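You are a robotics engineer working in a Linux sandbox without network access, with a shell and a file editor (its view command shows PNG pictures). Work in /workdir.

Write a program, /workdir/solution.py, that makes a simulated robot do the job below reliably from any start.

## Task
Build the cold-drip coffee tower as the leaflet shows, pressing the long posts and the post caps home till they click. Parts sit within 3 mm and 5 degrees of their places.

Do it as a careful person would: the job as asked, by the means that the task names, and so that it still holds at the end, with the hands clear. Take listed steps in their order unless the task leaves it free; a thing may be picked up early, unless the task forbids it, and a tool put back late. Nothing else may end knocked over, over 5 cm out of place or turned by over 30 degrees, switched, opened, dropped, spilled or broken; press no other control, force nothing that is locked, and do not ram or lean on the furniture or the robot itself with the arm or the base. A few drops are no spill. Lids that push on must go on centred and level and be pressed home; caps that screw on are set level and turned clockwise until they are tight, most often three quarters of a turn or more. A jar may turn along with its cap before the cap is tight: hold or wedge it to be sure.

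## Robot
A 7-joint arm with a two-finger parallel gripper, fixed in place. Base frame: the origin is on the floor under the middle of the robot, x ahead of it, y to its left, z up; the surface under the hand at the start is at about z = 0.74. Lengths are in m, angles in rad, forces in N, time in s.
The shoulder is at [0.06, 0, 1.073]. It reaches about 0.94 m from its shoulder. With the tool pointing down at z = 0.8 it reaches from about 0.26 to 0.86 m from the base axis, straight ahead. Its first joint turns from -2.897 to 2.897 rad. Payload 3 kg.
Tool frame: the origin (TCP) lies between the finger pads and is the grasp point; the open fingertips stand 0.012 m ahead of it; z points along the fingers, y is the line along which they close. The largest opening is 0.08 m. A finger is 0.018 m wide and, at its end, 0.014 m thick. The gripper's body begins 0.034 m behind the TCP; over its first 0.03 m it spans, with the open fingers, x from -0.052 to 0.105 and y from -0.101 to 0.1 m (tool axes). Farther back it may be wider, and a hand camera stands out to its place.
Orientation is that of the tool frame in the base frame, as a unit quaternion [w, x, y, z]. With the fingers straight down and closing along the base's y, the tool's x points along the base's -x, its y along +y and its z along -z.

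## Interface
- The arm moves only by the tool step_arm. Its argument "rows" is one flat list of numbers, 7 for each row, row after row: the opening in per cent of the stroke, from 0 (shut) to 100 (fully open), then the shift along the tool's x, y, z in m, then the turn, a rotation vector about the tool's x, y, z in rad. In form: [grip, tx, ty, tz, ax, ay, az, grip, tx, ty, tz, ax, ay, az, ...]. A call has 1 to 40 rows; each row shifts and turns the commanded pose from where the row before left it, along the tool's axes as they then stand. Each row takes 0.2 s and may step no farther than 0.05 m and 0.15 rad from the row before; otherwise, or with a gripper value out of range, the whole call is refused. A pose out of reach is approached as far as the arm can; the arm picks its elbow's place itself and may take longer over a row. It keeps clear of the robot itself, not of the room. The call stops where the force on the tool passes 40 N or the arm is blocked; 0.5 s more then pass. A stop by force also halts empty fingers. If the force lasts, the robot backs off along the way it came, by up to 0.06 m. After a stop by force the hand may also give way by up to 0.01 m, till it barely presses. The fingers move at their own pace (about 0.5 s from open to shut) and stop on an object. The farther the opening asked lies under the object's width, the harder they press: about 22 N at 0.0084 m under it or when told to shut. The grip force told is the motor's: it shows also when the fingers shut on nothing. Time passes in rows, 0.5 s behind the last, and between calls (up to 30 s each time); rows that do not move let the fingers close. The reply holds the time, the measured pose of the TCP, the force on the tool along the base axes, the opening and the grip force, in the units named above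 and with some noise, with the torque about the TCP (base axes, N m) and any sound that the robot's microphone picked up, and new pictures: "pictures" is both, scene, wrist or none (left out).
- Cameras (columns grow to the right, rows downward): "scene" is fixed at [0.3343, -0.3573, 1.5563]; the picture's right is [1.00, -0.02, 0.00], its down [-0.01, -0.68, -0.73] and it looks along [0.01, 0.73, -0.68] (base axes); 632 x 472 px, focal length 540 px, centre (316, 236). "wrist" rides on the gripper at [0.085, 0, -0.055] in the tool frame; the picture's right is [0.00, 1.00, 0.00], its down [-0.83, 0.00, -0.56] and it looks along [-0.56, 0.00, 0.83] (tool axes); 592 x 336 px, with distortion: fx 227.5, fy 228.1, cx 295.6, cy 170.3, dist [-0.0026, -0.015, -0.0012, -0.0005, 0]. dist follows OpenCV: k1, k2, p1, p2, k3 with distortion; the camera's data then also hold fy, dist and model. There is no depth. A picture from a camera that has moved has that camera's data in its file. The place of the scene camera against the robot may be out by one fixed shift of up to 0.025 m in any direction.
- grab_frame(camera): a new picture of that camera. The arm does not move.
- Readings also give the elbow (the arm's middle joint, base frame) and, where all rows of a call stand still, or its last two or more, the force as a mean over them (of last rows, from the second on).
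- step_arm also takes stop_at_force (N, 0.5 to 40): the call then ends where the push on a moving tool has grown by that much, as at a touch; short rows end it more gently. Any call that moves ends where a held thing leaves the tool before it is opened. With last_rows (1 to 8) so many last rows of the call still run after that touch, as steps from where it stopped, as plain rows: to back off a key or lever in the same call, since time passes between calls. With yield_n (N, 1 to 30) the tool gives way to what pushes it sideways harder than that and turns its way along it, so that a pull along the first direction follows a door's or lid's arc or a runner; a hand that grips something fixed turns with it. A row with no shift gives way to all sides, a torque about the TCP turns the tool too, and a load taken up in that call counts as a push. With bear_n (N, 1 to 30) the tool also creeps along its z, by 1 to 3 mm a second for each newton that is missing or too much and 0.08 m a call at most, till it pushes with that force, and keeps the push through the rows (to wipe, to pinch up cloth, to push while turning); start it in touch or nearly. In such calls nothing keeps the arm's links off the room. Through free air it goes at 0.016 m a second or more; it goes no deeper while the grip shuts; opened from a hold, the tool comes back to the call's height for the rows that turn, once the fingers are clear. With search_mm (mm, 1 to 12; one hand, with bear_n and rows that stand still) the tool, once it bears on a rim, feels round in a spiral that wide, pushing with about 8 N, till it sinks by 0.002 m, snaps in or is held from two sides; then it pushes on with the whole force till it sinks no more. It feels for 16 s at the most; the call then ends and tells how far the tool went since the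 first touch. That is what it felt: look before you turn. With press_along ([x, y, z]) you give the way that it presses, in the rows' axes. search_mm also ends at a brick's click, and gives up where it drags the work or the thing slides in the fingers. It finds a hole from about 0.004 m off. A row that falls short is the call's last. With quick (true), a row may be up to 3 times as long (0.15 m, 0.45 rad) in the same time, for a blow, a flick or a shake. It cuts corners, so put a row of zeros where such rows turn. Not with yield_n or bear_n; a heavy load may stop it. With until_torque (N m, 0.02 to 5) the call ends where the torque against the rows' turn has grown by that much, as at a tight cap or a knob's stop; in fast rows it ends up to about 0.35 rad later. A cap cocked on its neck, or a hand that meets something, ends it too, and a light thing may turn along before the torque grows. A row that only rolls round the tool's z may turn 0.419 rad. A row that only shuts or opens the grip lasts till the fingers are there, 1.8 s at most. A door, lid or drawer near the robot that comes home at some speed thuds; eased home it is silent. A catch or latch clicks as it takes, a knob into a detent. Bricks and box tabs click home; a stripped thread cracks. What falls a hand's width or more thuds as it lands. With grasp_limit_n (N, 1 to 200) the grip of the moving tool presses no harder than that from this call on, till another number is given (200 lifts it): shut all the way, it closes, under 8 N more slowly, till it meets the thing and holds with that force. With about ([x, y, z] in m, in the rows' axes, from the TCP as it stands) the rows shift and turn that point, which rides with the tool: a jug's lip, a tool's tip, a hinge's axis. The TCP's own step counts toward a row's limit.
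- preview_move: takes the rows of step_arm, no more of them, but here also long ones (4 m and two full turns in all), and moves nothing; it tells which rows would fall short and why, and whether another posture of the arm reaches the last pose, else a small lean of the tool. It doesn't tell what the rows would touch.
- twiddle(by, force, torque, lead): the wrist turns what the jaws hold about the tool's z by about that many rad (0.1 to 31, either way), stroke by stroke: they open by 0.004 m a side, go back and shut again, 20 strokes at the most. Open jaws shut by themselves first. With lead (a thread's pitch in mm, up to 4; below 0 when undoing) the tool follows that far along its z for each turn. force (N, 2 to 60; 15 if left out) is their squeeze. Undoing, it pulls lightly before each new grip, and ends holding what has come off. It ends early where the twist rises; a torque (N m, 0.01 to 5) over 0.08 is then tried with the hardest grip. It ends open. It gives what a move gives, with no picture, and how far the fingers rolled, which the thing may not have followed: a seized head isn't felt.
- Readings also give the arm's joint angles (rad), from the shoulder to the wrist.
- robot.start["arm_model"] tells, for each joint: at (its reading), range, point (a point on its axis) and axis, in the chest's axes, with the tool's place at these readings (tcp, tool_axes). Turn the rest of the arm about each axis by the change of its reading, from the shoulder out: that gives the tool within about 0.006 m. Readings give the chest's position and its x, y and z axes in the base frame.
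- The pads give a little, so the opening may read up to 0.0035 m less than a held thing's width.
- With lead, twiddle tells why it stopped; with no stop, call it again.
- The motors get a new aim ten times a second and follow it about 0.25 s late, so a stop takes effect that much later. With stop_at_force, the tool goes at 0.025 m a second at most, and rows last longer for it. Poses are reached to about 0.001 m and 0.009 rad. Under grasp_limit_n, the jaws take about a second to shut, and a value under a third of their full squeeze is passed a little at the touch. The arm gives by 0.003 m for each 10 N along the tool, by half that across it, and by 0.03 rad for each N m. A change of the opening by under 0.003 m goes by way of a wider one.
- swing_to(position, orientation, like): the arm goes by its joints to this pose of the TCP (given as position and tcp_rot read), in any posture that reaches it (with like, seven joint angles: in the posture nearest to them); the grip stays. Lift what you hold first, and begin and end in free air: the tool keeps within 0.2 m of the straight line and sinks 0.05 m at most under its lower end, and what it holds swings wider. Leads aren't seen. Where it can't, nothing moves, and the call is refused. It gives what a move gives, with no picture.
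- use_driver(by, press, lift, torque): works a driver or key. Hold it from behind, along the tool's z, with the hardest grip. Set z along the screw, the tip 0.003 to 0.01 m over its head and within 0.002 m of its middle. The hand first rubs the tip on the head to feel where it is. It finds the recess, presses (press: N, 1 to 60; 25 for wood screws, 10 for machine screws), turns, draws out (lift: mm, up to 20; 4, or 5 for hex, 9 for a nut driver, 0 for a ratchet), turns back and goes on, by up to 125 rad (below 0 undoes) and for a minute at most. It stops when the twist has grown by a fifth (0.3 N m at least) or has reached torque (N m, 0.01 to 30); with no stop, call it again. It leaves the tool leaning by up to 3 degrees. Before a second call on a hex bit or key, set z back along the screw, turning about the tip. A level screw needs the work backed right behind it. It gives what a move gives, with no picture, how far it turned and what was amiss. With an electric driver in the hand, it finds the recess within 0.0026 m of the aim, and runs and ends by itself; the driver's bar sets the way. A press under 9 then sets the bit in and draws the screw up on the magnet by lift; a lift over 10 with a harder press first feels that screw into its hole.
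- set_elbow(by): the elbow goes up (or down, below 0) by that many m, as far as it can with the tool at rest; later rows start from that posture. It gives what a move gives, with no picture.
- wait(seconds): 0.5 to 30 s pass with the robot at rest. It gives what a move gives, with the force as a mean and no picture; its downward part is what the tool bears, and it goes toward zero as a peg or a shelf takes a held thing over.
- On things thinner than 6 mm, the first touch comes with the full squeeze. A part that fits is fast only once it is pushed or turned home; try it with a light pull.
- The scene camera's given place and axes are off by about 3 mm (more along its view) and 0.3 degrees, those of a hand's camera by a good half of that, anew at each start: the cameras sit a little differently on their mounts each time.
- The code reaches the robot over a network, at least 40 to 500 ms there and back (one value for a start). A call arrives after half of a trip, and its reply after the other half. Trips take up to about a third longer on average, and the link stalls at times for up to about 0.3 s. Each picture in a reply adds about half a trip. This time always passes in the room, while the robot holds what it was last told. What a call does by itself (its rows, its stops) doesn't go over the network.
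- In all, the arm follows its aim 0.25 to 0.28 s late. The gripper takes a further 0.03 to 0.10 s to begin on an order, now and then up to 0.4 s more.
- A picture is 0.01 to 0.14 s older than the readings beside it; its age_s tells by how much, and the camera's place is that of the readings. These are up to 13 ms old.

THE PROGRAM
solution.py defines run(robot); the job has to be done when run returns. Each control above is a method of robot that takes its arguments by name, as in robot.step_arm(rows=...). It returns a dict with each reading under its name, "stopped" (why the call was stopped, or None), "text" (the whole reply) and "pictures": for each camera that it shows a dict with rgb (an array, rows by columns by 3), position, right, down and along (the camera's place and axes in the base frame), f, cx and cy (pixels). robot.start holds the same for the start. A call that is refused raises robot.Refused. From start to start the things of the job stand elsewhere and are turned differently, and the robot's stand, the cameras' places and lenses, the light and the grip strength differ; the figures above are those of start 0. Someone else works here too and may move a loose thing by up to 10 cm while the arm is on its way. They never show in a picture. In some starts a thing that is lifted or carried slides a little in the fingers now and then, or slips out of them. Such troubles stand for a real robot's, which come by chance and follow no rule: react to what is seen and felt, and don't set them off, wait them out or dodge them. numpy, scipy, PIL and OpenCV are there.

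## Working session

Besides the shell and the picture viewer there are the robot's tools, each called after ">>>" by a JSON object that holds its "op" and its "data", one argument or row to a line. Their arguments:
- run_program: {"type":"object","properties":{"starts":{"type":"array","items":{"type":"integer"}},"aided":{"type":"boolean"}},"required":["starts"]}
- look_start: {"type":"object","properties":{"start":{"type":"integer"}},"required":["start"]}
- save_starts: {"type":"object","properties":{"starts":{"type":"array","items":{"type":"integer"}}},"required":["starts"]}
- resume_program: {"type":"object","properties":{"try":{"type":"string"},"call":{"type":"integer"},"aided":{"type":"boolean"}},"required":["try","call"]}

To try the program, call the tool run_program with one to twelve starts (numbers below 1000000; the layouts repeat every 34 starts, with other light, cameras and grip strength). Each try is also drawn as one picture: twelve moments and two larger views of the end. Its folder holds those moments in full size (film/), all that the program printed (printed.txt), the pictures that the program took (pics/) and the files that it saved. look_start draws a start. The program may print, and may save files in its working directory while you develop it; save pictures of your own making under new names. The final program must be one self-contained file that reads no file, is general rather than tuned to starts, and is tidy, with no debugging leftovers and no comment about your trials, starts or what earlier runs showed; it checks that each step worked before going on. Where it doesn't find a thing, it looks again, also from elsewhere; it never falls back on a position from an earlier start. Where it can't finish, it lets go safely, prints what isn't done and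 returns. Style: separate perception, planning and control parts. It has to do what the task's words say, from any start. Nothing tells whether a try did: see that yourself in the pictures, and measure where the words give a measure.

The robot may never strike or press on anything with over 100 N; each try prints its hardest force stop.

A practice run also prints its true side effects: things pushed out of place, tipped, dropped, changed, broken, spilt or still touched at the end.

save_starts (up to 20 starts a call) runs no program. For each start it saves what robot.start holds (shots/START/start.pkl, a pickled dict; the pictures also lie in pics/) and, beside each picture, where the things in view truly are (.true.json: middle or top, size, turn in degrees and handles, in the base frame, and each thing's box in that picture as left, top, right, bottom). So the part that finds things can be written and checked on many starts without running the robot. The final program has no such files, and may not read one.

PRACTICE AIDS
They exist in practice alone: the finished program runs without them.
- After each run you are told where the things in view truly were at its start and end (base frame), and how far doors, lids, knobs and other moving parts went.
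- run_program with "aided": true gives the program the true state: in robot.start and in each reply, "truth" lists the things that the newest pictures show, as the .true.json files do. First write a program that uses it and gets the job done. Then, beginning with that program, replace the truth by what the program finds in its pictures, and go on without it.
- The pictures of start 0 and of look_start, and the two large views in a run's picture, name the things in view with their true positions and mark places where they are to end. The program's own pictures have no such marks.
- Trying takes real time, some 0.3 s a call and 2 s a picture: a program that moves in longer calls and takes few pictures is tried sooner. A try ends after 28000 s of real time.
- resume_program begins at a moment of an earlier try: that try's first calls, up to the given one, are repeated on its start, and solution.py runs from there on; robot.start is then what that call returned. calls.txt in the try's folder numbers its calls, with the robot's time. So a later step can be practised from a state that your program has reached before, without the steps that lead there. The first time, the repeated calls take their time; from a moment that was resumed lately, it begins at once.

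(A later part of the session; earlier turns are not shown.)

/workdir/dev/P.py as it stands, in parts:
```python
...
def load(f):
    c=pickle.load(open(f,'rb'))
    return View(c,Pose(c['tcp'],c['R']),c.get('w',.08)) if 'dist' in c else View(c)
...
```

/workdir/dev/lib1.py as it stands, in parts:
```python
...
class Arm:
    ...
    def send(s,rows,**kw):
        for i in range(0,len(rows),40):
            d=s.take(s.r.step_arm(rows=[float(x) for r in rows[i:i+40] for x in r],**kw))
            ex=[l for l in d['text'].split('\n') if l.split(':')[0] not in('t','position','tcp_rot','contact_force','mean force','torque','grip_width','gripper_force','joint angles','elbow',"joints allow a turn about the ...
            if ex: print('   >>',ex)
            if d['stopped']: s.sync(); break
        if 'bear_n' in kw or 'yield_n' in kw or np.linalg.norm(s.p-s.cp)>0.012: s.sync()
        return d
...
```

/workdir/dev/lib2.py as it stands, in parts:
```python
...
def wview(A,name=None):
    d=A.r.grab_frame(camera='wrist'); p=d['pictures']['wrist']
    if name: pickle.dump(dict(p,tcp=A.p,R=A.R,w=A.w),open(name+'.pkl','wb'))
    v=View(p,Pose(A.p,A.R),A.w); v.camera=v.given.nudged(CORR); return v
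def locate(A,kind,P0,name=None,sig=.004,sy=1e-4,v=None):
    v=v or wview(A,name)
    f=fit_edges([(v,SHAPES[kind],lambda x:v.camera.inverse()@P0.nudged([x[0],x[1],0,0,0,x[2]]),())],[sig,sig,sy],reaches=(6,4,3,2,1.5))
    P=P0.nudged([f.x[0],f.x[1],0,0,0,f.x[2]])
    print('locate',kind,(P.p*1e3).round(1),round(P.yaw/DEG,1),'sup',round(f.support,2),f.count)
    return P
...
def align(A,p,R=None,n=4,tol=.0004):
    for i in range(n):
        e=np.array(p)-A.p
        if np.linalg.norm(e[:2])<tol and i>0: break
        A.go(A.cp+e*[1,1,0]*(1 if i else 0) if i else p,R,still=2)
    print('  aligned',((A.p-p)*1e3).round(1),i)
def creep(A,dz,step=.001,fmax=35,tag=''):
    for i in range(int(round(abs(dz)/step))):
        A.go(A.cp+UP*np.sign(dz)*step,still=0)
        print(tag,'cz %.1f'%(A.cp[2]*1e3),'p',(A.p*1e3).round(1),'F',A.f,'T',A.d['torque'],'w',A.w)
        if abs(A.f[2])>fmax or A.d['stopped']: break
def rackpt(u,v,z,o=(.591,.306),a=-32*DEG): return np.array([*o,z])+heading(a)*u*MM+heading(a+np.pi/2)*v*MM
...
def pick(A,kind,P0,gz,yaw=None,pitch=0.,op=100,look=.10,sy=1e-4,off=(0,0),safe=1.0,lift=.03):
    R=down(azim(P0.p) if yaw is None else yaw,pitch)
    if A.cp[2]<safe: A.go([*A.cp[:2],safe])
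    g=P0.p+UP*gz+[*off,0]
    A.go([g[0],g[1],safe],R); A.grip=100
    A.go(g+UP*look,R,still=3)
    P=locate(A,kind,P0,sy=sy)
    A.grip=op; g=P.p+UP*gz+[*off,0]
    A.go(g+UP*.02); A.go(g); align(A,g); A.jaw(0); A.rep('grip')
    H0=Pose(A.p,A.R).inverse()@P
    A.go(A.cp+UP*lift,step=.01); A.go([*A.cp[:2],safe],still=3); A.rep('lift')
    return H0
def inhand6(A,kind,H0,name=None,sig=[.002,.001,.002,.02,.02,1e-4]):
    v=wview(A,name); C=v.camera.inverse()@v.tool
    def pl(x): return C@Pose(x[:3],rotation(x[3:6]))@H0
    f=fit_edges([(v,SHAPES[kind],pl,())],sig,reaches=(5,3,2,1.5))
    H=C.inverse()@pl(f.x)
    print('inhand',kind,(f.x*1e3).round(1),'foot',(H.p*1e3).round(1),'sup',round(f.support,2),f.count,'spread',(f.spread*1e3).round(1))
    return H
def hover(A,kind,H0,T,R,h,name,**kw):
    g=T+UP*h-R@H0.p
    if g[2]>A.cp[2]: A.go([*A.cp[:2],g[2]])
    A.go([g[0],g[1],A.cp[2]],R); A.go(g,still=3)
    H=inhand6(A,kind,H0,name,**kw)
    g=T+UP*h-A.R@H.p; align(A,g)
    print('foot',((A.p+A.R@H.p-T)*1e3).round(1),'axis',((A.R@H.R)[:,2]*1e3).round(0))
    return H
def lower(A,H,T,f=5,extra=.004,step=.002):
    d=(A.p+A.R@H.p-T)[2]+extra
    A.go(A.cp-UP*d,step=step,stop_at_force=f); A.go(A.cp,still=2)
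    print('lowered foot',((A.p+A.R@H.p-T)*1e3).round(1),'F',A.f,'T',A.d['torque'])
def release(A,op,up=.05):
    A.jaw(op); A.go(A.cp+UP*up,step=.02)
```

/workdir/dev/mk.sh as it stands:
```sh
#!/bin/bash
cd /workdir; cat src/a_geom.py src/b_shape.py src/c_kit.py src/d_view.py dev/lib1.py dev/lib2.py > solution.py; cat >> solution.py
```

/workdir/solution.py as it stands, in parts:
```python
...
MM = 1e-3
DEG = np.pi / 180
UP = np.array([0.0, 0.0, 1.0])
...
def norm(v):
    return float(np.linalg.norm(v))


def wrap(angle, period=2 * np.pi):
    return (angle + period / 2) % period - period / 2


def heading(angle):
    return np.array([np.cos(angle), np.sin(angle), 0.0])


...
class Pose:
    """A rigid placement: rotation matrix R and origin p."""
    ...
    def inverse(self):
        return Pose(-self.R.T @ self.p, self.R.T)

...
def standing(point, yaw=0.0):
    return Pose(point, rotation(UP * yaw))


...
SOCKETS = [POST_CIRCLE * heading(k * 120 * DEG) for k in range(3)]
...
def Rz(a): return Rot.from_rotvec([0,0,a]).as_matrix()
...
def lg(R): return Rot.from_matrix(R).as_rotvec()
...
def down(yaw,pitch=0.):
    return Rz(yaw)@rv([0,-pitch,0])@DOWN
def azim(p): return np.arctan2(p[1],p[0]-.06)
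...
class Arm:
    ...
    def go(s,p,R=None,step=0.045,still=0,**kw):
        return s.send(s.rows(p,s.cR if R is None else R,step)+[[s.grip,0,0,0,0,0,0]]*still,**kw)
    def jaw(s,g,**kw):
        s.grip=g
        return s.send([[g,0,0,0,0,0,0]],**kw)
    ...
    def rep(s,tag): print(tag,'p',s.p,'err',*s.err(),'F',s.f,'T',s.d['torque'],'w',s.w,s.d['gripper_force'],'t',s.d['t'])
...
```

```bash
cd /workdir; ls runs | tail -2; cat runs/013*/log.txt | cut -c1-200; tail -3 runs/013*/calls.txt | cut -c1-200
```

```text
012_start0
013_start0
locate base [412.  433.6 740. ] 46.6 sup 0.77 188
press cz 955.0 p [457.6 481.1 954.5] F [ 1.2 -0.3  0.9] T [-0.01, 0.01, 0.0] w 0.0002
press cz 954.0 p [457.7 481.1 953.3] F [0.9 0.7 0.6] T [0.0, -0.01, 0.0] w 0.0002
press cz 953.0 p [457.6 481.1 952.3] F [-0.2  0.2 -0.5] T [0.0, -0.03, -0.02] w 0.0002
press cz 952.0 p [456.6 481.1 951.3] F [-0.7 -1.3 -0.3] T [0.01, 0.01, -0.03] w 0.0002
press cz 951.0 p [457.8 481.  950.3] F [ 0.3  0.5 -0.1] T [-0.03, -0.01, -0.02] w 0.0002
press cz 950.0 p [457.6 482.2 949.1] F [ 0.5  0.2 -0.8] T [-0.02, -0.01, 0.03] w 0.0002
press cz 949.0 p [457.6 482.  948.1] F [ 0.8  0.5 -0.5] T [-0.01, -0.04, -0.03] w 0.0002
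press cz 948.0 p [457.6 482.  948.2] F [-0.1  0.3  0.3] T [0.02, 0.01, 0.01] w 0.0002
press cz 947.0 p [457.6 482.1 947.2] F [ 0.1 -1.  -0.2] T [-0.02, 0.01, 0.02] w 0.0002
press cz 946.0 p [457.6 482.  946.1] F [-0.3  0.3 -0.1] T [-0.01, -0.02, 0.01] w 0.0002
press cz 945.0 p [457.4 482.  945.2] F [-0.1  0.6 -0.4] T [-0.01, -0.02, -0.04] w 0.0002
press cz 944.0 p [457.3 482.  943.9] F [-0.7  0.8  0.7] T [0.05, 0.0, 0.01] w 0.0002
press cz 943.0 p [457.5 482.  943. ] F [-0.1  0.6  0.9] T [0.02, -0.04, -0.02] w 0.0002
press cz 942.0 p [457.5 481.9 941.8] F [-0.9  0.2  0.5] T [0.03, 0.0, 0.0] w 0.0002
press cz 941.0 p [458.4 482.1 940.7] F [ 0.3 -0.5  0.6] T [-0.01, 0.01, 0.03] w 0.0002
press cz 940.0 p [457.3 482.  939.9] F [ 0. -1.  0.] T [0.0, -0.05, 0.0] w 0.0002
locate funnel lid [276.7 376.2 740. ] 0.0 sup 0.96 93
   >> ['stops so far: 1, the hardest at 40 N', 'stopped in row 1: the force on the tool passed its limit at 40 N (the readings are from after the stop); the commanded pose is now the measured one']
   >> ['stops so far: 1, the hardest at 40 N']
   >> ['stops so far: 1, the hardest at 40 N']
   >> ['stops so far: 1, the hardest at 40 N']
   >> ['stops so far: 1, the hardest at 40 N']
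  aligned [0.6 0.5 6.6] 3
   >> ['stops so far: 1, the hardest at 40 N']
grip p [0.274  0.374  0.7651] err [0.1 0.4 2.1] [ 3. -1. -2.] F [ 0.85 -0.78  6.93] T [0.04, 0.08, 0.04] w 0.0551 22.3 t 186.5
   >> ['stops so far: 1, the hardest at 40 N']
   >> ['stops so far: 1, the hardest at 40 N']
lift p [0.2729 0.3735 0.9993] err [-1.  -0.1 -0.7] [ 2. -3. -4.] F [-0.01 -0.25 -0.04] T [-0.01, 0.0, 0.03] w 0.0551 22.1 t 189.9
   >> ['stops so far: 1, the hardest at 40 N']
   >> ['stops so far: 1, the hardest at 40 N']
inhand funnel lid [ 2.8  2.3 -1.4  9.4  7.1 -0. ] foot [-0.3  0.9 23.7] sup 0.95 121 spread [0.7 0.1 0.6 6.2 6.8 0.1]
   >> ['stops so far: 1, the hardest at 40 N']
   >> ['stops so far: 1, the hardest at 40 N']
   >> ['stops so far: 1, the hardest at 40 N']
   >> ['stops so far: 1, the hardest at 40 N']
  aligned [-0.2 -0.5  0.8] 3
foot [-0.2 -0.5 14.8] axis [   1.   10. 1000.]
   >> ['stops so far: 1, the hardest at 40 N']
   >> ['stops so far: 1, the hardest at 40 N']
lowered foot [ 1.3 -0.3 -4. ] F [-0.11  0.3  -0.24] T [-0.03, 0.02, -0.01]
   >> ['stops so far: 1, the hardest at 40 N']
   >> ['stops so far: 1, the hardest at 40 N']
   >> ['stops so far: 1, the hardest at 40 N']
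   >> ['stops so far: 1, the hardest at 40 N']
   >> ['stops so far: 1, the hardest at 40 N']
locate shelf [288.1 687.2 740. ] 46.1 sup 0.97 365
   >> ['stops so far: 1, the hardest at 40 N']
   >> ['stops so far: 1, the hardest at 40 N']
   >> ['stops so far: 1, the hardest at 40 N']
   >> ['stops so far: 1, the hardest at 40 N']
   >> ['stops so far: 1, the hardest at 40 N']
   >> ['stops so far: 1, the hardest at 40 N']
  aligned [0.2 0.2 0.9] 3
   >> ['stops so far: 1, the hardest at 40 N']
grip p [0.2727 0.7413 0.7554] err [0.5 0.2 0.9] [2. 0. 3.] F [ 0.24 -0.38  0.57] T [-0.21, -0.13, -0.09] w 0.0554 21.9 t 218.9
   >> ['stops so far: 1, the hardest at 40 N']
lift p [0.2717 0.7412 0.785 ] err [-0.5  0.1  0.5] [4. 1. 3.] F [ 0.09  0.05 -1.28] T [0.1, 0.03, 0.0] w 0.0554 22.3 t 220.7
inhand shelf [-0.7  1.2  0.4  1.4 -0.1 13.2] foot [  0.5 -55.1  15.6] sup 0.87 363 spread [0.1 0.1 0.1 0.8 1.4 1.7]
   >> ['stops so far: 1, the hardest at 40 N']
   >> ['stops so far: 1, the hardest at 40 N']
   >> ['stops so far: 1, the hardest at 40 N']
inhand shelf [-0.5  1.2  0.2  2.  -1.6 12.4] foot [  0.6 -55.   15.4] sup 0.91 363 spread [0.1 0.1 0.1 0.8 1.3 1.7]
   >> ['stops so far: 1, the hardest at 40 N']
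   >> ['stops so far: 1, the hardest at 40 N']
   >> ['stops so far: 1, the hardest at 40 N']
  aligned [ 0.2  0.  -0.3] 3
foot [ 0.2  0.  31.7] axis [  -0.    2. 1000.]
yaw -0.3700883970792567
   >> ['stops so far: 1, the hardest at 40 N']
shelf1 cz 958.5 p [396.7 486.6 957.9] F [ 0.3 -0.2 -1.3] T [0.09, 0.03, -0.01] w 0.0554
   >> ['stops so far: 1, the hardest at 40 N']
shelf1 cz 956.5 p [396.5 486.6 956.6] F [-0.1 -0.1 -1.7] T [0.09, -0.01, 0.0] w 0.0554
   >> ['stops so far: 1, the hardest at 40 N']
shelf1 cz 954.5 p [396.5 486.8 954.9] F [-1.2  0.3 -1.3] T [0.1, 0.05, -0.01] w 0.0554
   >> ['stops so far: 1, the hardest at 40 N']
shelf1 cz 952.5 p [397.2 487.  952.6] F [ 0.4  0.3 -1. ] T [0.05, 0.01, -0.02] w 0.0554
   >> ['stops so far: 1, the hardest at 40 N']
shelf1 cz 950.5 p [397.8 487.  950.1] F [-0.1  0.  -1.6] T [0.08, 0.03, -0.01] w 0.0554
   >> ['stops so far: 1, the hardest at 40 N']
shelf1 cz 948.5 p [397.4 487.  948.2] F [-0.4 -0.7 -1.2] T [0.07, 0.04, 0.01] w 0.0554
   >> ['stops so far: 1, the hardest at 40 N']
shelf1 cz 946.5 p [397.4 487.1 947. ] F [ 0.4  0.2 -2.3] T [0.08, 0.02, 0.0] w 0.0554
   >> ['stops so far: 1, the hardest at 40 N']
shelf1 cz 944.5 p [396.4 486.9 945.3] F [ 0.1 -0.2 -1. ] T [0.06, 0.02, 0.01] w 0.0554
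   >> ['stops so far: 1, the hardest at 40 N']
shelf1 cz 942.5 p [396.9 487.2 942.6] F [ 0.5 -0.2 -1.1] T [0.07, 0.01, -0.06] w 0.0554
   >> ['stops so far: 1, the hardest at 40 N']
shelf1 cz 940.5 p [397.  486.4 941.3] F [-0.4  1.1 -0.7] T [0.07, 0.03, 0.0] w 0.0554
   >> ['stops so far: 1, the hardest at 40 N']
shelf1 cz 938.5 p [397.  486.6 939.1] F [-0.3 -0.4 -1.6] T [0.09, 0.05, -0.03] w 0.0554
   >> ['stops so far: 1, the hardest at 40 N']
shelf1 cz 936.5 p [397.1 486.6 936.7] F [-0.3 -0.5 -0.9] T [0.06, 0.05, 0.0] w 0.0554
   >> ['stops so far: 1, the hardest at 40 N']
shelf1 cz 934.5 p [397.1 486.8 935.3] F [ 0.7  0.4 -1.7] T [0.06, 0.02, -0.01] w 0.0554
   >> ['stops so far: 1, the hardest at 40 N']
shelf1 cz 932.5 p [397.2 487.  933.1] F [ 0.1  0.4 -1. ] T [0.08, 0.03, -0.03] w 0.0554
   >> ['stops so far: 1, the hardest at 40 N']
shelf1 cz 930.5 p [397.1 486.3 931.4] F [ 0.5  0.3 -1.5] T [0.04, 0.02, 0.02] w 0.0554
   >> ['stops so far: 1, the hardest at 40 N']
shelf1 cz 928.5 p [397.2 486.3 929.7] F [-0.7 -0.1 -1.8] T [0.06, 0.03, -0.04] w 0.0554
   >> ['heard: pop', 'stops so far: 1, the hardest at 40 N']
shelf1 cz 926.5 p [397.4 486.2 927.3] F [-0.1 -0.3 -1.5] T [0.06, 0.01, -0.02] w 0.0554
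   >> ['heard: snap', 'stops so far: 1, the hardest at 40 N']
shelf1 cz 924.5 p [397.4 486.6 926. ] F [1.  1.  1.9] T [-0.22, -0.05, 0.0] w 0.0554
   >> ['stops so far: 1, the hardest at 40 N']
shelf1 cz 922.5 p [397.5 486.2 924.4] F [-0.6  0.5  3.1] T [-0.36, -0.11, -0.03] w 0.0554
   >> ['heard: pop', 'stops so far: 1, the hardest at 40 N']
   >> ['stops so far: 1, the hardest at 40 N']
   >> ['stops so far: 1, the hardest at 40 N']
   >> ['stops so far: 1, the hardest at 40 N']
   >> ['stops so far: 1, the hardest at 40 N']
locate cylinder [466.5 107.4 740. ] 0.0 sup 0.64 305
   >> ['stops so far: 1, the hardest at 40 N']
   >> ['stops so far: 1, the hardest at 40 N']
   >> ['stops so far: 1, the hardest at 40 N']
   >> ['stops so far: 1, the hardest at 40 N']
   >> ['stops so far: 1, the hardest at 40 N']
   >> ['stops so far: 1, the hardest at 40 N']
  aligned [-0.  -0.3  0.4] 3
   >> ['stops so far: 1, the hardest at 40 N']
grip p [0.4659 0.1075 0.8135] err [1.1 0.1 0.5] [6. 3. 6.] F [-0.22 -0.02  0.19] T [0.0, 0.0, 0.0] w 0.054 21.8 t 260.5
   >> ['stops so far: 1, the hardest at 40 N']
   >> ['stops so far: 1, the hardest at 40 N']
lift p [0.4663 0.1077 1.0486] err [ 1.5  0.3 -1.4] [4. 2. 4.] F [-0.47 -0.4  -0.67] T [-0.06, -0.02, -0.01] w 0.054 22.0 t 263.8
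   >> ['stops so far: 1, the hardest at 40 N']
   >> ['stops so far: 1, the hardest at 40 N']
inhand cylinder [  0.    1.2  -0.7  -9.5 -24.7  -0. ] foot [-2.5  1.2 72.8] sup 0.5 376 spread [0.3 0.2 0.3 5.2 3.2 0.1]
   >> ['stops so far: 1, the hardest at 40 N']
   >> ['stops so far: 1, the hardest at 40 N']
  aligned [ 0.  -0.4 -0.4] 2
foot [ 0.  -0.4 20.6] axis [ -12.  -26. 1000.]
   >> ['stops so far: 1, the hardest at 40 N', "stopped in row 8: the force on the tool changed by as much as was asked; the commanded pose now lies on the row's line, as far along as the tool got"]
   >> ['stops so far: 1, the hardest at 40 N']
lowered foot [-0.  -0.8 11.6] F [0.24 0.41 0.24] T [-0.04, -0.02, -0.03]
   >> ['stops so far: 1, the hardest at 40 N']
   >> ['stops so far: 1, the hardest at 40 N']
   >> ['stops so far: 1, the hardest at 40 N']
   >> ['stops so far: 1, the hardest at 40 N']
   >> ['stops so far: 1, the hardest at 40 N']
locate filter [128.1 574.6 740. ] -0.0 sup 0.85 114
   >> ['stops so far: 1, the hardest at 40 N']
   >> ['stops so far: 1, the hardest at 40 N']
   >> ['stops so far: 1, the hardest at 40 N']
   >> ['stops so far: 1, the hardest at 40 N']
   >> ['stops so far: 1, the hardest at 40 N']
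   >> ['stops so far: 1, the hardest at 40 N']
  aligned [ 0.5  0.5 -1.5] 3
   >> ['stops so far: 1, the hardest at 40 N']
grip p [0.1287 0.575  0.8005] err [ 0.5 -0.6 -1.5] [ 1. -4. -1.] F [ 0.31 -0.31  0.2 ] T [-0.01, 0.02, -0.03] w 0.0133 22.1 t 290.2
   >> ['stops so far: 1, the hardest at 40 N']
   >> ['stops so far: 1, the hardest at 40 N']
lift p [0.1248 0.5747 1.078 ] err [-3.4 -0.9 -2. ] [ 1. -4. -1.] F [-0.17 -0.21 -0.17] T [0.0, 0.02, -0.02] w 0.0133 21.7 t 293.8
   >> ['stops so far: 1, the hardest at 40 N']
   >> ['stops so far: 1, the hardest at 40 N']
inhand filter [ 0.4  0.8 -0.5 10.1  1.7  0. ] foot [ 1.1  1.  60. ] sup 0.72 151 spread [0.9 0.3 0.7 6.  9.4 0.1]
   >> ['stops so far: 1, the hardest at 40 N']
   >> ['stops so far: 1, the hardest at 40 N']
   >> ['stops so far: 1, the hardest at 40 N']
   >> ['stops so far: 1, the hardest at 40 N']
  aligned [ 0.2  0.8 -0.3] 3
foot [ 0.2  0.8 69.7] axis [  -4.    6. 1000.]
   >> ['stops so far: 1, the hardest at 40 N']
filt cz 1045.0 p [ 413.7  434.3 1044.5] F [-0.6  0.2 -1.3] T [-0.03, 0.02, -0.02] w 0.0133
   >> ['stops so far: 1, the hardest at 40 N']
filt cz 1042.0 p [ 413.9  433.5 1042.5] F [ 0.5 -0.3 -0.6] T [0.01, 0.01, 0.02] w 0.0133
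   >> ['stops so far: 1, the hardest at 40 N']
filt cz 1039.0 p [ 413.8  433.6 1038.9] F [-0.3  0.  -0.3] T [0.03, -0.02, -0.01] w 0.0133
   >> ['stops so far: 1, the hardest at 40 N']
filt cz 1036.0 p [ 414.9  434.8 1036.6] F [ 0.1 -0.6 -0.2] T [0.02, -0.01, 0.04] w 0.0133
   >> ['stops so far: 1, the hardest at 40 N']
filt cz 1033.0 p [ 414.9  435.  1033. ] F [ 0.5 -0.4 -0.4] T [0.03, -0.02, 0.03] w 0.0133
   >> ['stops so far: 1, the hardest at 40 N']
filt cz 1030.0 p [ 414.8  435.  1029.1] F [ 0.2 -0.4  1.1] T [-0.01, 0.0, 0.0] w 0.0133
   >> ['stops so far: 1, the hardest at 40 N']
filt cz 1027.0 p [ 414.9  434.9 1027.2] F [ 1.8 -0.2  0. ] T [0.02, -0.02, 0.03] w 0.0133
   >> ['stops so far: 1, the hardest at 40 N']
filt cz 1024.0 p [ 415.   434.9 1023.7] F [-0.1 -0.2 -0.5] T [0.03, 0.01, -0.03] w 0.0133
   >> ['stops so far: 1, the hardest at 40 N']
filt cz 1021.0 p [ 414.2  434.7 1021.2] F [ 0.1 -0.3  0.6] T [-0.02, 0.01, -0.02] w 0.0133
   >> ['stops so far: 1, the hardest at 40 N']
filt cz 1018.0 p [ 414.6  434.7 1017.6] F [ 0.  -0.7 -0.8] T [0.0, -0.01, 0.02] w 0.0133
   >> ['stops so far: 1, the hardest at 40 N']
filt cz 1015.0 p [ 414.8  434.6 1015.2] F [-0.5  0.5 -0.5] T [-0.02, 0.02, 0.02] w 0.0133
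   >> ['stops so far: 1, the hardest at 40 N']
filt cz 1012.0 p [ 414.8  435.8 1011.8] F [-0.7 -0.7 -0.5] T [0.01, -0.01, 0.01] w 0.0133
   >> ['stops so far: 1, the hardest at 40 N']
filt cz 1009.0 p [ 414.6  435.7 1008.6] F [-0.1  0.1 -0.1] T [0.02, 0.0, -0.02] w 0.0133
   >> ['stops so far: 1, the hardest at 40 N']
filt cz 1006.0 p [ 414.2  435.7 1005. ] F [ 0.6  1.  -0.2] T [0.0, -0.03, 0.01] w 0.0133
   >> ['stops so far: 1, the hardest at 40 N']
filt cz 1003.0 p [ 414.4  435.4 1002.6] F [ 0.5  0.3 -0.8] T [0.01, -0.01, 0.03] w 0.0133
   >> ['stops so far: 1, the hardest at 40 N']
filt cz 1000.0 p [414.4 435.3 999.4] F [ 0.3 -0.4 -0.1] T [0.0, 0.01, 0.02] w 0.0133
   >> ['stops so far: 1, the hardest at 40 N']
filt cz 997.0 p [414.6 435.4 996.9] F [ 0.2  0.3 -0.2] T [-0.03, -0.02, 0.0] w 0.0133
   >> ['stops so far: 1, the hardest at 40 N']
filt cz 994.0 p [414.5 435.3 994.3] F [ 0.9  0.  -0.4] T [-0.02, 0.0, -0.01] w 0.0133
   >> ['stops so far: 1, the hardest at 40 N']
filt cz 991.0 p [414.8 435.  990.8] F [ 0.1 -0.2 -0.8] T [-0.01, 0.03, 0.01] w 0.0133
   >> ['stops so far: 1, the hardest at 40 N']
filt cz 988.0 p [414.5 435.2 987.8] F [ 0.3 -0.6 -0.5] T [-0.04, 0.0, 0.0] w 0.0133
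   >> ['stops so far: 1, the hardest at 40 N']
filt cz 985.0 p [414.5 435.1 984.6] F [ 0.7 -0.4 -0.2] T [0.03, -0.03, -0.03] w 0.0133
   >> ['stops so far: 1, the hardest at 40 N']
filt cz 982.0 p [414.7 435.1 982.4] F [-0.5 -0.6  0.5] T [-0.01, 0.01, -0.01] w 0.0133
   >> ['stops so far: 1, the hardest at 40 N']
filt cz 979.0 p [414.6 436.4 981.6] F [-0.5  0.8  5.9] T [0.03, 0.05, -0.01] w 0.0133
285 319.1 s step_arm
286 319.9 s step_arm
287 319.9 s grab_frame
```

View /workdir/runs/013_start0/film.png

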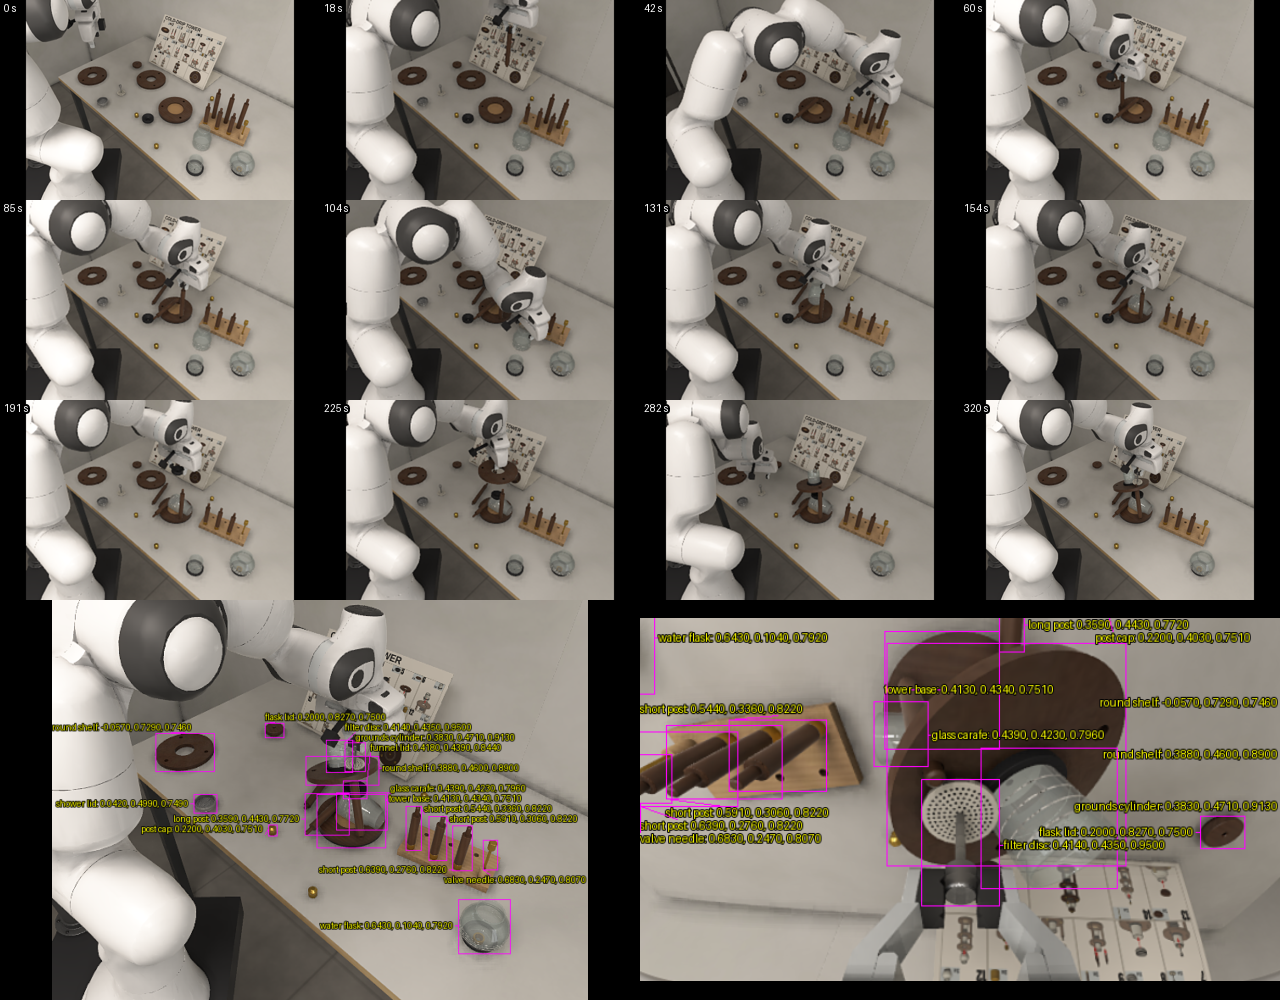

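```bash
cd /workdir; ls runs/012_start0/film runs/012_start0/pics; python3 -c "
import cv2,numpy as np,glob
fs=sorted(glob.glob('runs/012_start0/film/*.png'))
ims=[cv2.resize(cv2.imread(f)[120:340,260:480],None,fx=1.9,fy=1.9,interpolation=cv2.INTER_CUBIC) for f in fs[2:10]]
cv2.imwrite('view/a.png',np.vstack([np.hstack(ims[:4]),np.hstack(ims[4:])]))"
sed -i "s/not in('t','position'/not in('stops so far','t','position'/" dev/lib1.py
```

```text
runs/012_start0/film:
00_0s.png
01_12s.png
02_23s.png
03_42s.png
04_56s.png
05_71s.png
06_82s.png
07_98s.png
08_110s.png
09_132s.png
10_146s.png
11_162s.png

runs/012_start0/pics:
000_scene.json
000_scene.png
000_wrist.json
000_wrist.png
002_wrist.json
002_wrist.png
007_wrist.json
007_wrist.png
020_wrist.json
020_wrist.png
034_wrist.json
034_wrist.png
049_wrist.json
049_wrist.png
063_wrist.json
063_wrist.png
078_wrist.json
078_wrist.png
092_wrist.json
092_wrist.png
106_wrist.json
106_wrist.png
147_wrist.json
147_wrist.png
160_wrist.json
160_wrist.png
```

View /workdir/view/a.png

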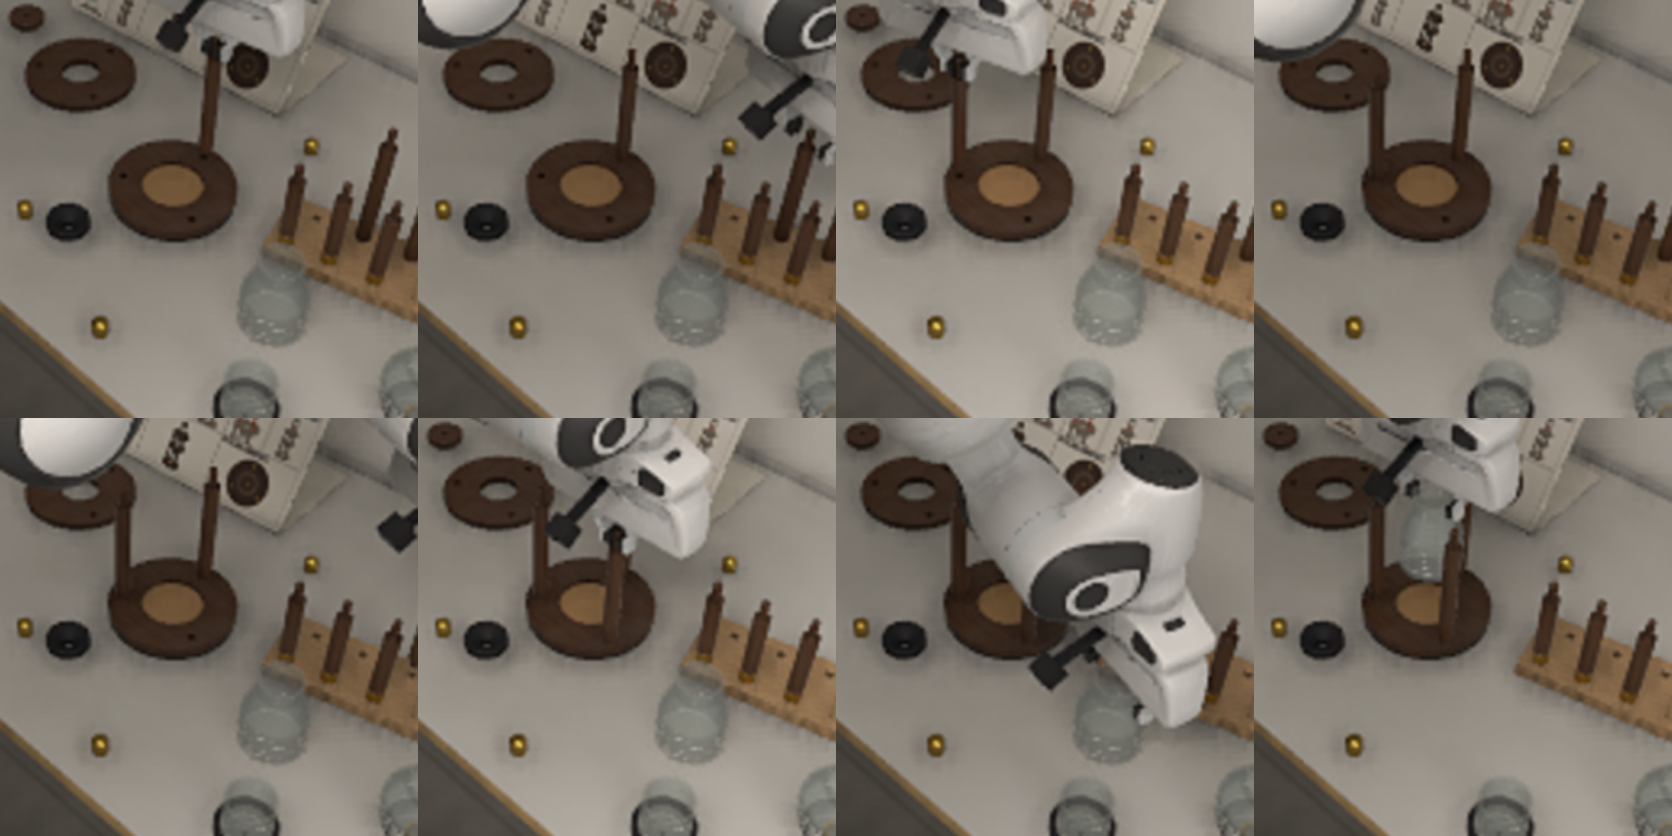

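```bash
cd /workdir; cat >> dev/lib2.py <<'EOF'
def seat(A,H,T,entry,f=4,f2=None):
    "hop search; entry = height above seat at which the part first can touch"
    c0=A.cp.copy(); X,Y=A.cR[:,0]*[1,1,0],A.cR[:,1]
    for dx,dy in((0,0),(2,0),(-2,0),(0,2),(0,-2),(4,0),(-4,0)):
        if dx or dy: A.go(c0-UP*0+(X*dx+Y*dy)*MM,still=1)
        lower(A,H,T,f=f)
        h=(A.p+A.R@H.p-T)[2]
        if h<entry*.6: break
        A.go([*A.cp[:2],c0[2]])
    if f2: lower(A,H,T,f=f2,extra=.014)
def hover0(A,kind,H0,T,R,h,name,**kw):
    g=T+UP*h-R@H0.p
    if g[2]>A.cp[2]: A.go([*A.cp[:2],g[2]])
    A.go([g[0],g[1],A.cp[2]],R); A.go(g,still=3)
    inhand6(A,kind,H0,name,**kw)
    g=T+UP*h-A.R@H0.p; align(A,g)
    return H0
def shelfpick(A,P0,B,safe):
    az=azim(P0.p); A.grip=100
    A.go([*A.cp[:2],safe]); A.go([*P0.p[:2],safe],down(az)); A.go(P0.p+UP*.13,still=3)
    P=locate(A,'shelf',P0,sy=.06,sig=.006)
    a=min((P.yaw+60*DEG+k*120*DEG for k in range(3)),key=lambda a:abs(wrap(a-az-np.pi/2)))
    P=standing(P.p,a-60*DEG)
    R=down(a-np.pi/2); g=P.p+heading(a)*.0562+UP*.0145
    A.grip=90; A.go(g+UP*.03,R); A.go(g); align(A,g); A.jaw(0); A.rep('grip')
    H0=Pose(A.p,A.R).inverse()@P
    A.go(A.cp+UP*.03,step=.01,still=3); A.rep('lift')
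    A.go([*A.cp[:2],safe],still=3)
    return H0
def shelfplace(A,H0,B,z,name):
    az=azim(B.p)
    Rs=[(standing(B.p,B.yaw+k*120*DEG)@H0.inverse()).R for k in range(3)]
    R=min(Rs,key=lambda R:norm(lg(R.T@down(az))))
    T=B(UP*z)
    H=hover(A,'shelf',H0,T,R,.032,name,sig=[.002,.001,.002,.02,.02,.02])
    dy=wrap(Pose(R=A.R@H.R).yaw-B.yaw,120*DEG); print('yaw',dy/DEG)
    R=Rz(-dy)@A.cR; align(A,T+UP*.03-R@H.p,R)
    seat(A,H,T,.025,f2=8)
    release(A,90)
def tower(A,name,z,B):
    for k,dy in enumerate((-.8,.8)):
        R=down(azim(B.p)+dy); A.go([*A.cp[:2],z+.1]); A.go([*B.p[:2],z+.1],R,still=3); wview(A,name+str(k))
EOF
dev/mk.sh <<'EOF'
def run(robot):
    import sys; sys.stdout=open('log.txt','w',buffering=1)
    A=Arm(robot)
    b=np.array([.4121,.4347,.74]); az=azim(b)
    A.go(b+UP*.2,down(az),still=3)
    B=locate(A,'base',standing(b,46.8*DEG),sy=.05)
    for k,u in enumerate((-38,22,82)):
        t=rackpt(u,56,.745)
        H0=pick(A,'long post',standing(t),.175,op=50,look=.04,safe=1.12)
        T=B(SOCKETS[k]*MM+UP*.009); R=down(azim(T))
        H=hover0(A,'long post',H0,T,R,.018,f'long{k}')
        seat(A,H,T,.013,f2=15); release(A,50)
    tower(A,'t_posts',.94,B)
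    H0=pick(A,'carafe',standing([.512,.233,.74]),.103,look=.06,safe=1.07)
    T=B(UP*.0174); R=down(B.yaw)
    H=hover0(A,'carafe',H0,T,R,.09,'carafe'); lower(A,H,T,f=4); release(A,80,.1)
    tower(A,'t_carafe',.9,B)
    H0=pick(A,'funnel lid',standing([.278,.376,.74]),.023,look=.08,safe=1.0,yaw=B.yaw+2.6)
    T=B(UP*(.0174+.105-.008)); R=down(B.yaw)
    H=hover(A,'funnel lid',H0,T,R,.014,'funnel'); seat(A,H,T,.008); release(A,80,.1)
    tower(A,'t_funnel',.9,B)
    H0=shelfpick(A,standing([.289,.687,.74],46*DEG),B,1.0)
    shelfplace(A,H0,B,.173,'shelf1')
    tower(A,'t_shelf',.94,B)
    H0=pick(A,'cylinder',standing([.467,.107,.74]),.073,look=.06,safe=1.05)
    T=B(UP*(.185-.016)); R=down(az)
    H=hover0(A,'cylinder',H0,T,R,.021,'cyl'); seat(A,H,T,.016); release(A,85,.06)
    tower(A,'t_cyl',.98,B)
    H0=pick(A,'filter',standing([.129,.574,.74]),.062,look=.06,safe=1.08,op=50)
    T=B(UP*(.185-.016+.009))
    H=hover0(A,'filter',H0,T,R,.07,'filter'); creep(A,-.08,step=.004,fmax=4,tag='filt'); wview(A,'filter_in')
EOF
sed -i "s/^    A.go(\[g\[0\],g\[1\],safe\],R); A.grip=100/    A.go([g[0],g[1],safe],R); A.grip=100/" solution.py; python3 - <<'EOF'
s=open('/workdir/solution.py').read()
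s=s.replace("yaw=B.yaw+2.6","yaw=B.yaw+2.1-np.pi/2*0")
open('/workdir/solution.py','w').write(s)
import numpy as np
print(np.degrees(np.arctan2(.434-.376,.413-.278)))
EOF
```

```text
23.24979316267463
```

```bash
cd /workdir; sed -i 's/yaw=B.yaw+2.1-np.pi\/2\*0/yaw=.4/' solution.py; grep -n "yaw=.4" solution.py | head -2
```

```text
532:    H0=pick(A,'funnel lid',standing([.278,.376,.74]),.023,look=.08,safe=1.0,yaw=.4)
```

>>> {"op": "run_program", "data": {
  "starts": [0]
}}

```text
start 0: the program ran to its end; ended at 307 s after 230 calls; force stops 0; side effects: drip filter is still touched; picture: runs/014_start0/film.png
truly, at the start (base frame, m): tower base middle [0.413, 0.434, 0.751], turned -43.0 degrees; short post middle [0.544, 0.336, 0.822], turned -32.0 degrees; short post middle [0.591, 0.306, 0.822], turned -32.0 degrees; short post middle [0.639, 0.276, 0.822], turned -32.0 degrees; round shelf middle [0.289, 0.687, 0.746], turned -44.0 degrees; round shelf middle [-0.057, 0.729, 0.746], turned 21.0 degrees; glass carafe middle [0.512, 0.233, 0.792], turned 8.0 degrees; funnel lid middle [0.278, 0.376, 0.75], turned 48.0 degrees; grounds cylinder middle [0.467, 0.107, 0.777], turned 148.0 degrees; filter disc middle [0.129, 0.574, 0.769], turned -62.0 degrees; shower lid middle [0.042, 0.499, 0.749], turned -53.0 degrees; water flask middle [0.643, 0.104, 0.792], turned 35.0 degrees; flask lid middle [0.2, 0.827, 0.75], turned 119.0 degrees; valve needle middle [0.683, 0.247, 0.807], turned -32.0 degrees; long post middle [0.589, 0.373, 0.839], turned -32.0 degrees; post cap middle [0.222, 0.403, 0.751], turned 125.0 degrees
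truly, at the end (base frame, m): tower base middle [0.413, 0.434, 0.751], turned -43.0 degrees; short post middle [0.544, 0.336, 0.822], turned -32.0 degrees; short post middle [0.591, 0.306, 0.822], turned -32.0 degrees; short post middle [0.639, 0.276, 0.822], turned -32.0 degrees; round shelf middle [0.412, 0.433, 0.918], turned -43.0 degrees; round shelf middle [-0.057, 0.729, 0.746], turned 21.0 degrees; glass carafe middle [0.575, 0.451, 0.779], turned 84.0 degrees; funnel lid middle [0.217, 0.348, 0.75], turned 34.0 degrees; grounds cylinder middle [0.413, 0.434, 0.944], turned -176.0 degrees; filter disc middle [0.412, 0.432, 0.943], turned -94.0 degrees; shower lid middle [0.042, 0.499, 0.749], turned -53.0 degrees; water flask middle [0.643, 0.104, 0.792], turned 35.0 degrees; flask lid middle [0.2, 0.827, 0.75], turned 119.0 degrees; valve needle middle [0.683, 0.247, 0.807], turned -32.0 degrees; long post middle [0.458, 0.482, 0.844], turned -18.0 degrees; post cap middle [0.222, 0.403, 0.751], turned 125.0 degrees
```

```bash
cd /workdir; cat runs/014*/log.txt | grep -v '^lift\|aligned' | sed 's/the force on the tool changed.*//' | cut -c1-170; tail -1 runs/014*/calls.txt | cut -c1-200
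```

```text
locate base [411.8 433.6 740. ] 46.8 sup 0.98 253
locate long post [588.  373.4 745. ] -0.0 sup 0.83 87
grip p [0.5884 0.3736 0.9211] err [0.4 0.2 1.1] [-1. -3.  2.] F [-0.03 -0.01  1.48] T [0.02, -0.01, 0.01] w 0.0094 21.9 t 11.9
inhand long post [-0.4  1.2 -0.2  5.  14.6  0. ] foot [  2.9   0.8 175.8] sup 0.85 81 spread [1.4 0.2 0.8 2.9 7.3 0.1]
   >> ['heard: snap', "stopped in row 12: 
lowered foot [-0.1 -0.6  0.1] F [-2.64 -0.95 -1.15] T [0.0, -0.03, -0.03]
   >> ["stopped in row 6: 
lowered foot [ 0.3 -0.3  0. ] F [-3.01 -2.01  1.12] T [0.02, 0.02, 0.0]
locate long post [638.7 341.3 745. ] -0.0 sup 0.91 87
grip p [0.6384 0.3415 0.9208] err [1.9 1.7 0.8] [ 1. -2.  7.] F [ 0.02  0.45 -0.02] T [-0.02, 0.02, -0.02] w 0.0096 22.2 t 43.2
inhand long post [-0.1  1.   0.2 -2.3 -7.9 -0. ] foot [ -1.3   1.1 176. ] sup 0.83 78 spread [1.5 0.3 0.9 3.  7.7 0.1]
   >> ['heard: snap', "stopped in row 11: 
lowered foot [ 0.7 -0.8  0.1] F [ 3.42  0.48 -2.07] T [0.02, -0.01, 0.0]
   >> ["stopped in row 6: 
lowered foot [ 0.9 -0.7  0.1] F [ 0.1  -0.09  0.11] T [0.06, -0.04, -0.04]
locate long post [689.4 309.4 745. ] -0.0 sup 0.93 86
grip p [0.6897 0.3091 0.921 ] err [-0.6  1.2  1. ] [0. 0. 3.] F [-0.05 -0.03  1.31] T [0.0, 0.03, -0.03] w 0.0093 21.6 t 75.7
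inhand long post [-0.5  0.7  0.5  5.5 -0.5  0. ] foot [ -0.4   0.1 176.5] sup 0.68 79 spread [1.5 0.3 0.8 3.3 7.5 0.1]
   >> ['heard: snap', "stopped in row 12: 
lowered foot [-0.3 -0.4  0. ] F [ 0.28 -0.02 -1.98] T [-0.06, 0.04, -0.01]
   >> ["stopped in row 5: 
lowered foot [ 0.3 -0.  -0.1] F [-0.99 -0.62 -0.46] T [0.01, -0.06, -0.01]
locate carafe [510.7 232.7 740. ] 0.0 sup 0.81 184
grip p [0.5106 0.2325 0.8422] err [-0.5 -1.6 -0.8] [-5.  3. -2.] F [-0.2  -0.05  0.15] T [0.0, 0.0, 0.02] w 0.0513 22.2 t 114.8
inhand carafe [-1.   1.2  0.3 -2.1  2.3 -0. ] foot [ -1.5   1.9 102.5] sup 0.55 206 spread [0.5 0.3 0.4 3.7 3.2 0.1]
   >> ["stopped in row 7: 
lowered foot [-0.9 -0.3 -0.5] F [-0.54  0.18  0.16] T [-0.04, -0.04, -0.04]
locate funnel lid [276.9 376.6 740. ] 0.0 sup 0.98 92
grip p [0.2769 0.3768 0.763 ] err [-0.1 -0.6  0. ] [-3.  4. -3.] F [-0.2   0.09  0.32] T [-0.03, 0.0, 0.03] w 0.0 16.6 t 155.0
inhand funnel lid [-0.2 -0.1 -0.8 -3.   1.  -0. ] foot [-0.2 -0.2 22.2] sup 0.24 96 spread [ 0.8  0.4  0.8 16.7 19.5  0.1]
foot [-0.5  0.1 13.3] axis [   1.   -1. 1000.]
lowered foot [-1.5  0.8 -3.5] F [ 0.06 -0.05  0.05] T [0.03, -0.01, 0.0]
   >> ['heard: thud']
locate shelf [288.  687.1 740. ] 46.2 sup 0.97 369
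grip p [0.2729 0.7409 0.7539] err [ 0.6 -0.9 -0.6] [-1.  4. -1.] F [-0.27 -0.37  0.19] T [0.05, 0.06, -0.01] w 0.0557 22.1 t 199.0
inhand shelf [-0.3  1.   0.5  1.7 -0.2 12.5] foot [  0.8 -54.9  14.2] sup 0.92 351 spread [0.1 0.1 0.1 0.8 1.3 1.8]
foot [ 0.1 -0.  31.5] axis [   1.    4. 1000.]
yaw -0.8925329291136024
   >> ["stopped in row 17: 
lowered foot [-0.3  0.4 -1.2] F [ 0.1  -0.39 -0.22] T [0.09, -0.06, 0.01]
   >> ["stopped in row 4: 
lowered foot [-0.5  0.4 -1.2] F [-0.04  0.09 -0.19] T [0.1, -0.01, -0.01]
locate cylinder [466.5 107.6 740. ] 0.0 sup 0.57 307
grip p [0.4666 0.1071 0.813 ] err [-0.4  0.2  0. ] [-4. -2. -0.] F [-0.04 -0.11  0.29] T [-0.03, -0.01, -0.01] w 0.0537 21.7 t 242.2
inhand cylinder [-1.7  0.8  1.  -5.7 25.5 -0. ] foot [ 0.2  2.  73.9] sup 0.57 382 spread [0.2 0.2 0.2 5.  2.9 0.1]
lowered foot [ 1.1 -0.2 -2.6] F [-0.11  0.05 -0.79] T [-0.01, 0.0, 0.01]
locate filter [128.3 574.8 740. ] -0.0 sup 0.83 111
grip p [0.1285 0.5748 0.8012] err [ 0.2  0.  -0.8] [-3.  0. -2.] F [ 0.18  0.12 -0.11] T [0.02, -0.03, 0.01] w 0.0131 22.2 t 278.2
inhand filter [ 0.4  1.1 -0.2 10.4  5.4  0. ] foot [ 0.6  0.7 61. ] sup 0.79 152 spread [0.9 0.3 0.7 5.4 8.5 0.1]
filt cz 1045.2 p [ 410.9  433.7 1045.2] F [ 0.3 -1.7 -0.3] T [-0.01, -0.01, 0.01] w 0.0131
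filt cz 1041.2 p [ 412.1  433.9 1040.6] F [-0.6  0.1 -0.4] T [0.03, 0.02, -0.02] w 0.0131
filt cz 1037.2 p [ 412.4  434.1 1036.9] F [ 0.6 -0.3 -0.9] T [-0.01, -0.02, -0.03] w 0.0131
filt cz 1033.2 p [ 411.5  434.  1033.6] F [-0.2 -0.1 -0.1] T [-0.02, -0.04, 0.0] w 0.0131
filt cz 1029.2 p [ 412.3  433.7 1028.9] F [-0.3 -0.4 -0.2] T [0.02, -0.01, -0.01] w 0.0131
filt cz 1025.2 p [ 412.3  433.7 1024.6] F [ 0.   0.7 -0.4] T [-0.03, 0.0, -0.03] w 0.0131
filt cz 1021.2 p [ 412.2  433.7 1020. ] F [ 0.1  0.2 -1.4] T [-0.01, 0.02, 0.03] w 0.0131
filt cz 1017.2 p [ 411.3  434.  1016.8] F [-0.3 -0.5 -0.8] T [0.01, -0.03, -0.03] w 0.0131
filt cz 1013.2 p [ 411.3  434.1 1013.3] F [ 0.  -0.3 -0.7] T [-0.03, -0.02, -0.02] w 0.0131
filt cz 1009.2 p [ 411.3  433.9 1008.6] F [ 0.1 -0.1 -0.4] T [0.02, -0.01, -0.04] w 0.0131
filt cz 1005.2 p [ 412.2  432.5 1005.1] F [-1.  -0.2 -1. ] T [-0.01, 0.0, 0.0] w 0.0131
filt cz 1001.2 p [ 411.3  433.7 1001. ] F [-0.2  0.1 -0.8] T [0.0, -0.03, 0.01] w 0.0131
filt cz 997.2 p [411.8 433.7 997.1] F [0.8 0.  0.2] T [-0.01, 0.0, 0.0] w 0.0131
filt cz 993.2 p [412.  433.7 992.8] F [ 0.   0.4 -0.3] T [0.01, 0.0, -0.01] w 0.0131
filt cz 989.2 p [411.2 433.9 990. ] F [ 0.4  0.4 -0.1] T [-0.01, 0.01, -0.03] w 0.0131
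filt cz 985.2 p [411.3 432.9 985.5] F [-0.5 -0.2 -0.2] T [0.02, 0.06, -0.01] w 0.0131
filt cz 981.2 p [411.1 432.8 982. ] F [ 0.2  0.2 -0.5] T [0.04, -0.04, -0.03] w 0.0131
filt cz 977.2 p [412.2 432.8 978. ] F [-0.3 -0.1  0.1] T [0.01, 0.01, -0.02] w 0.0131
filt cz 973.2 p [412.5 432.9 975.2] F [-0.6 -0.3  3.7] T [0.0, 0.05, 0.02] w 0.0131
   >> ['heard: pop']
filt cz 969.2 p [412.7 433.  974.9] F [-0.6 -2.7 11.3] T [-0.04, 0.01, -0.01] w 0.0131
230 307.4 s grab_frame
```

```bash
cd /workdir; python3 -c "
import cv2,numpy as np,glob,pickle
ims=[pickle.load(open('runs/014_start0/%s.pkl'%n,'rb'))['rgb'][:,:,::-1] for n in 't_posts0 t_carafe0 t_carafe1 funnel t_funnel0 t_funnel1 t_shelf0 t_cyl0 filter_in'.split()]
cv2.imwrite('view/a.png',np.vstack([np.hstack(ims[i:i+3]) for i in (0,3,6)]))"
```

```text
(no output)
```

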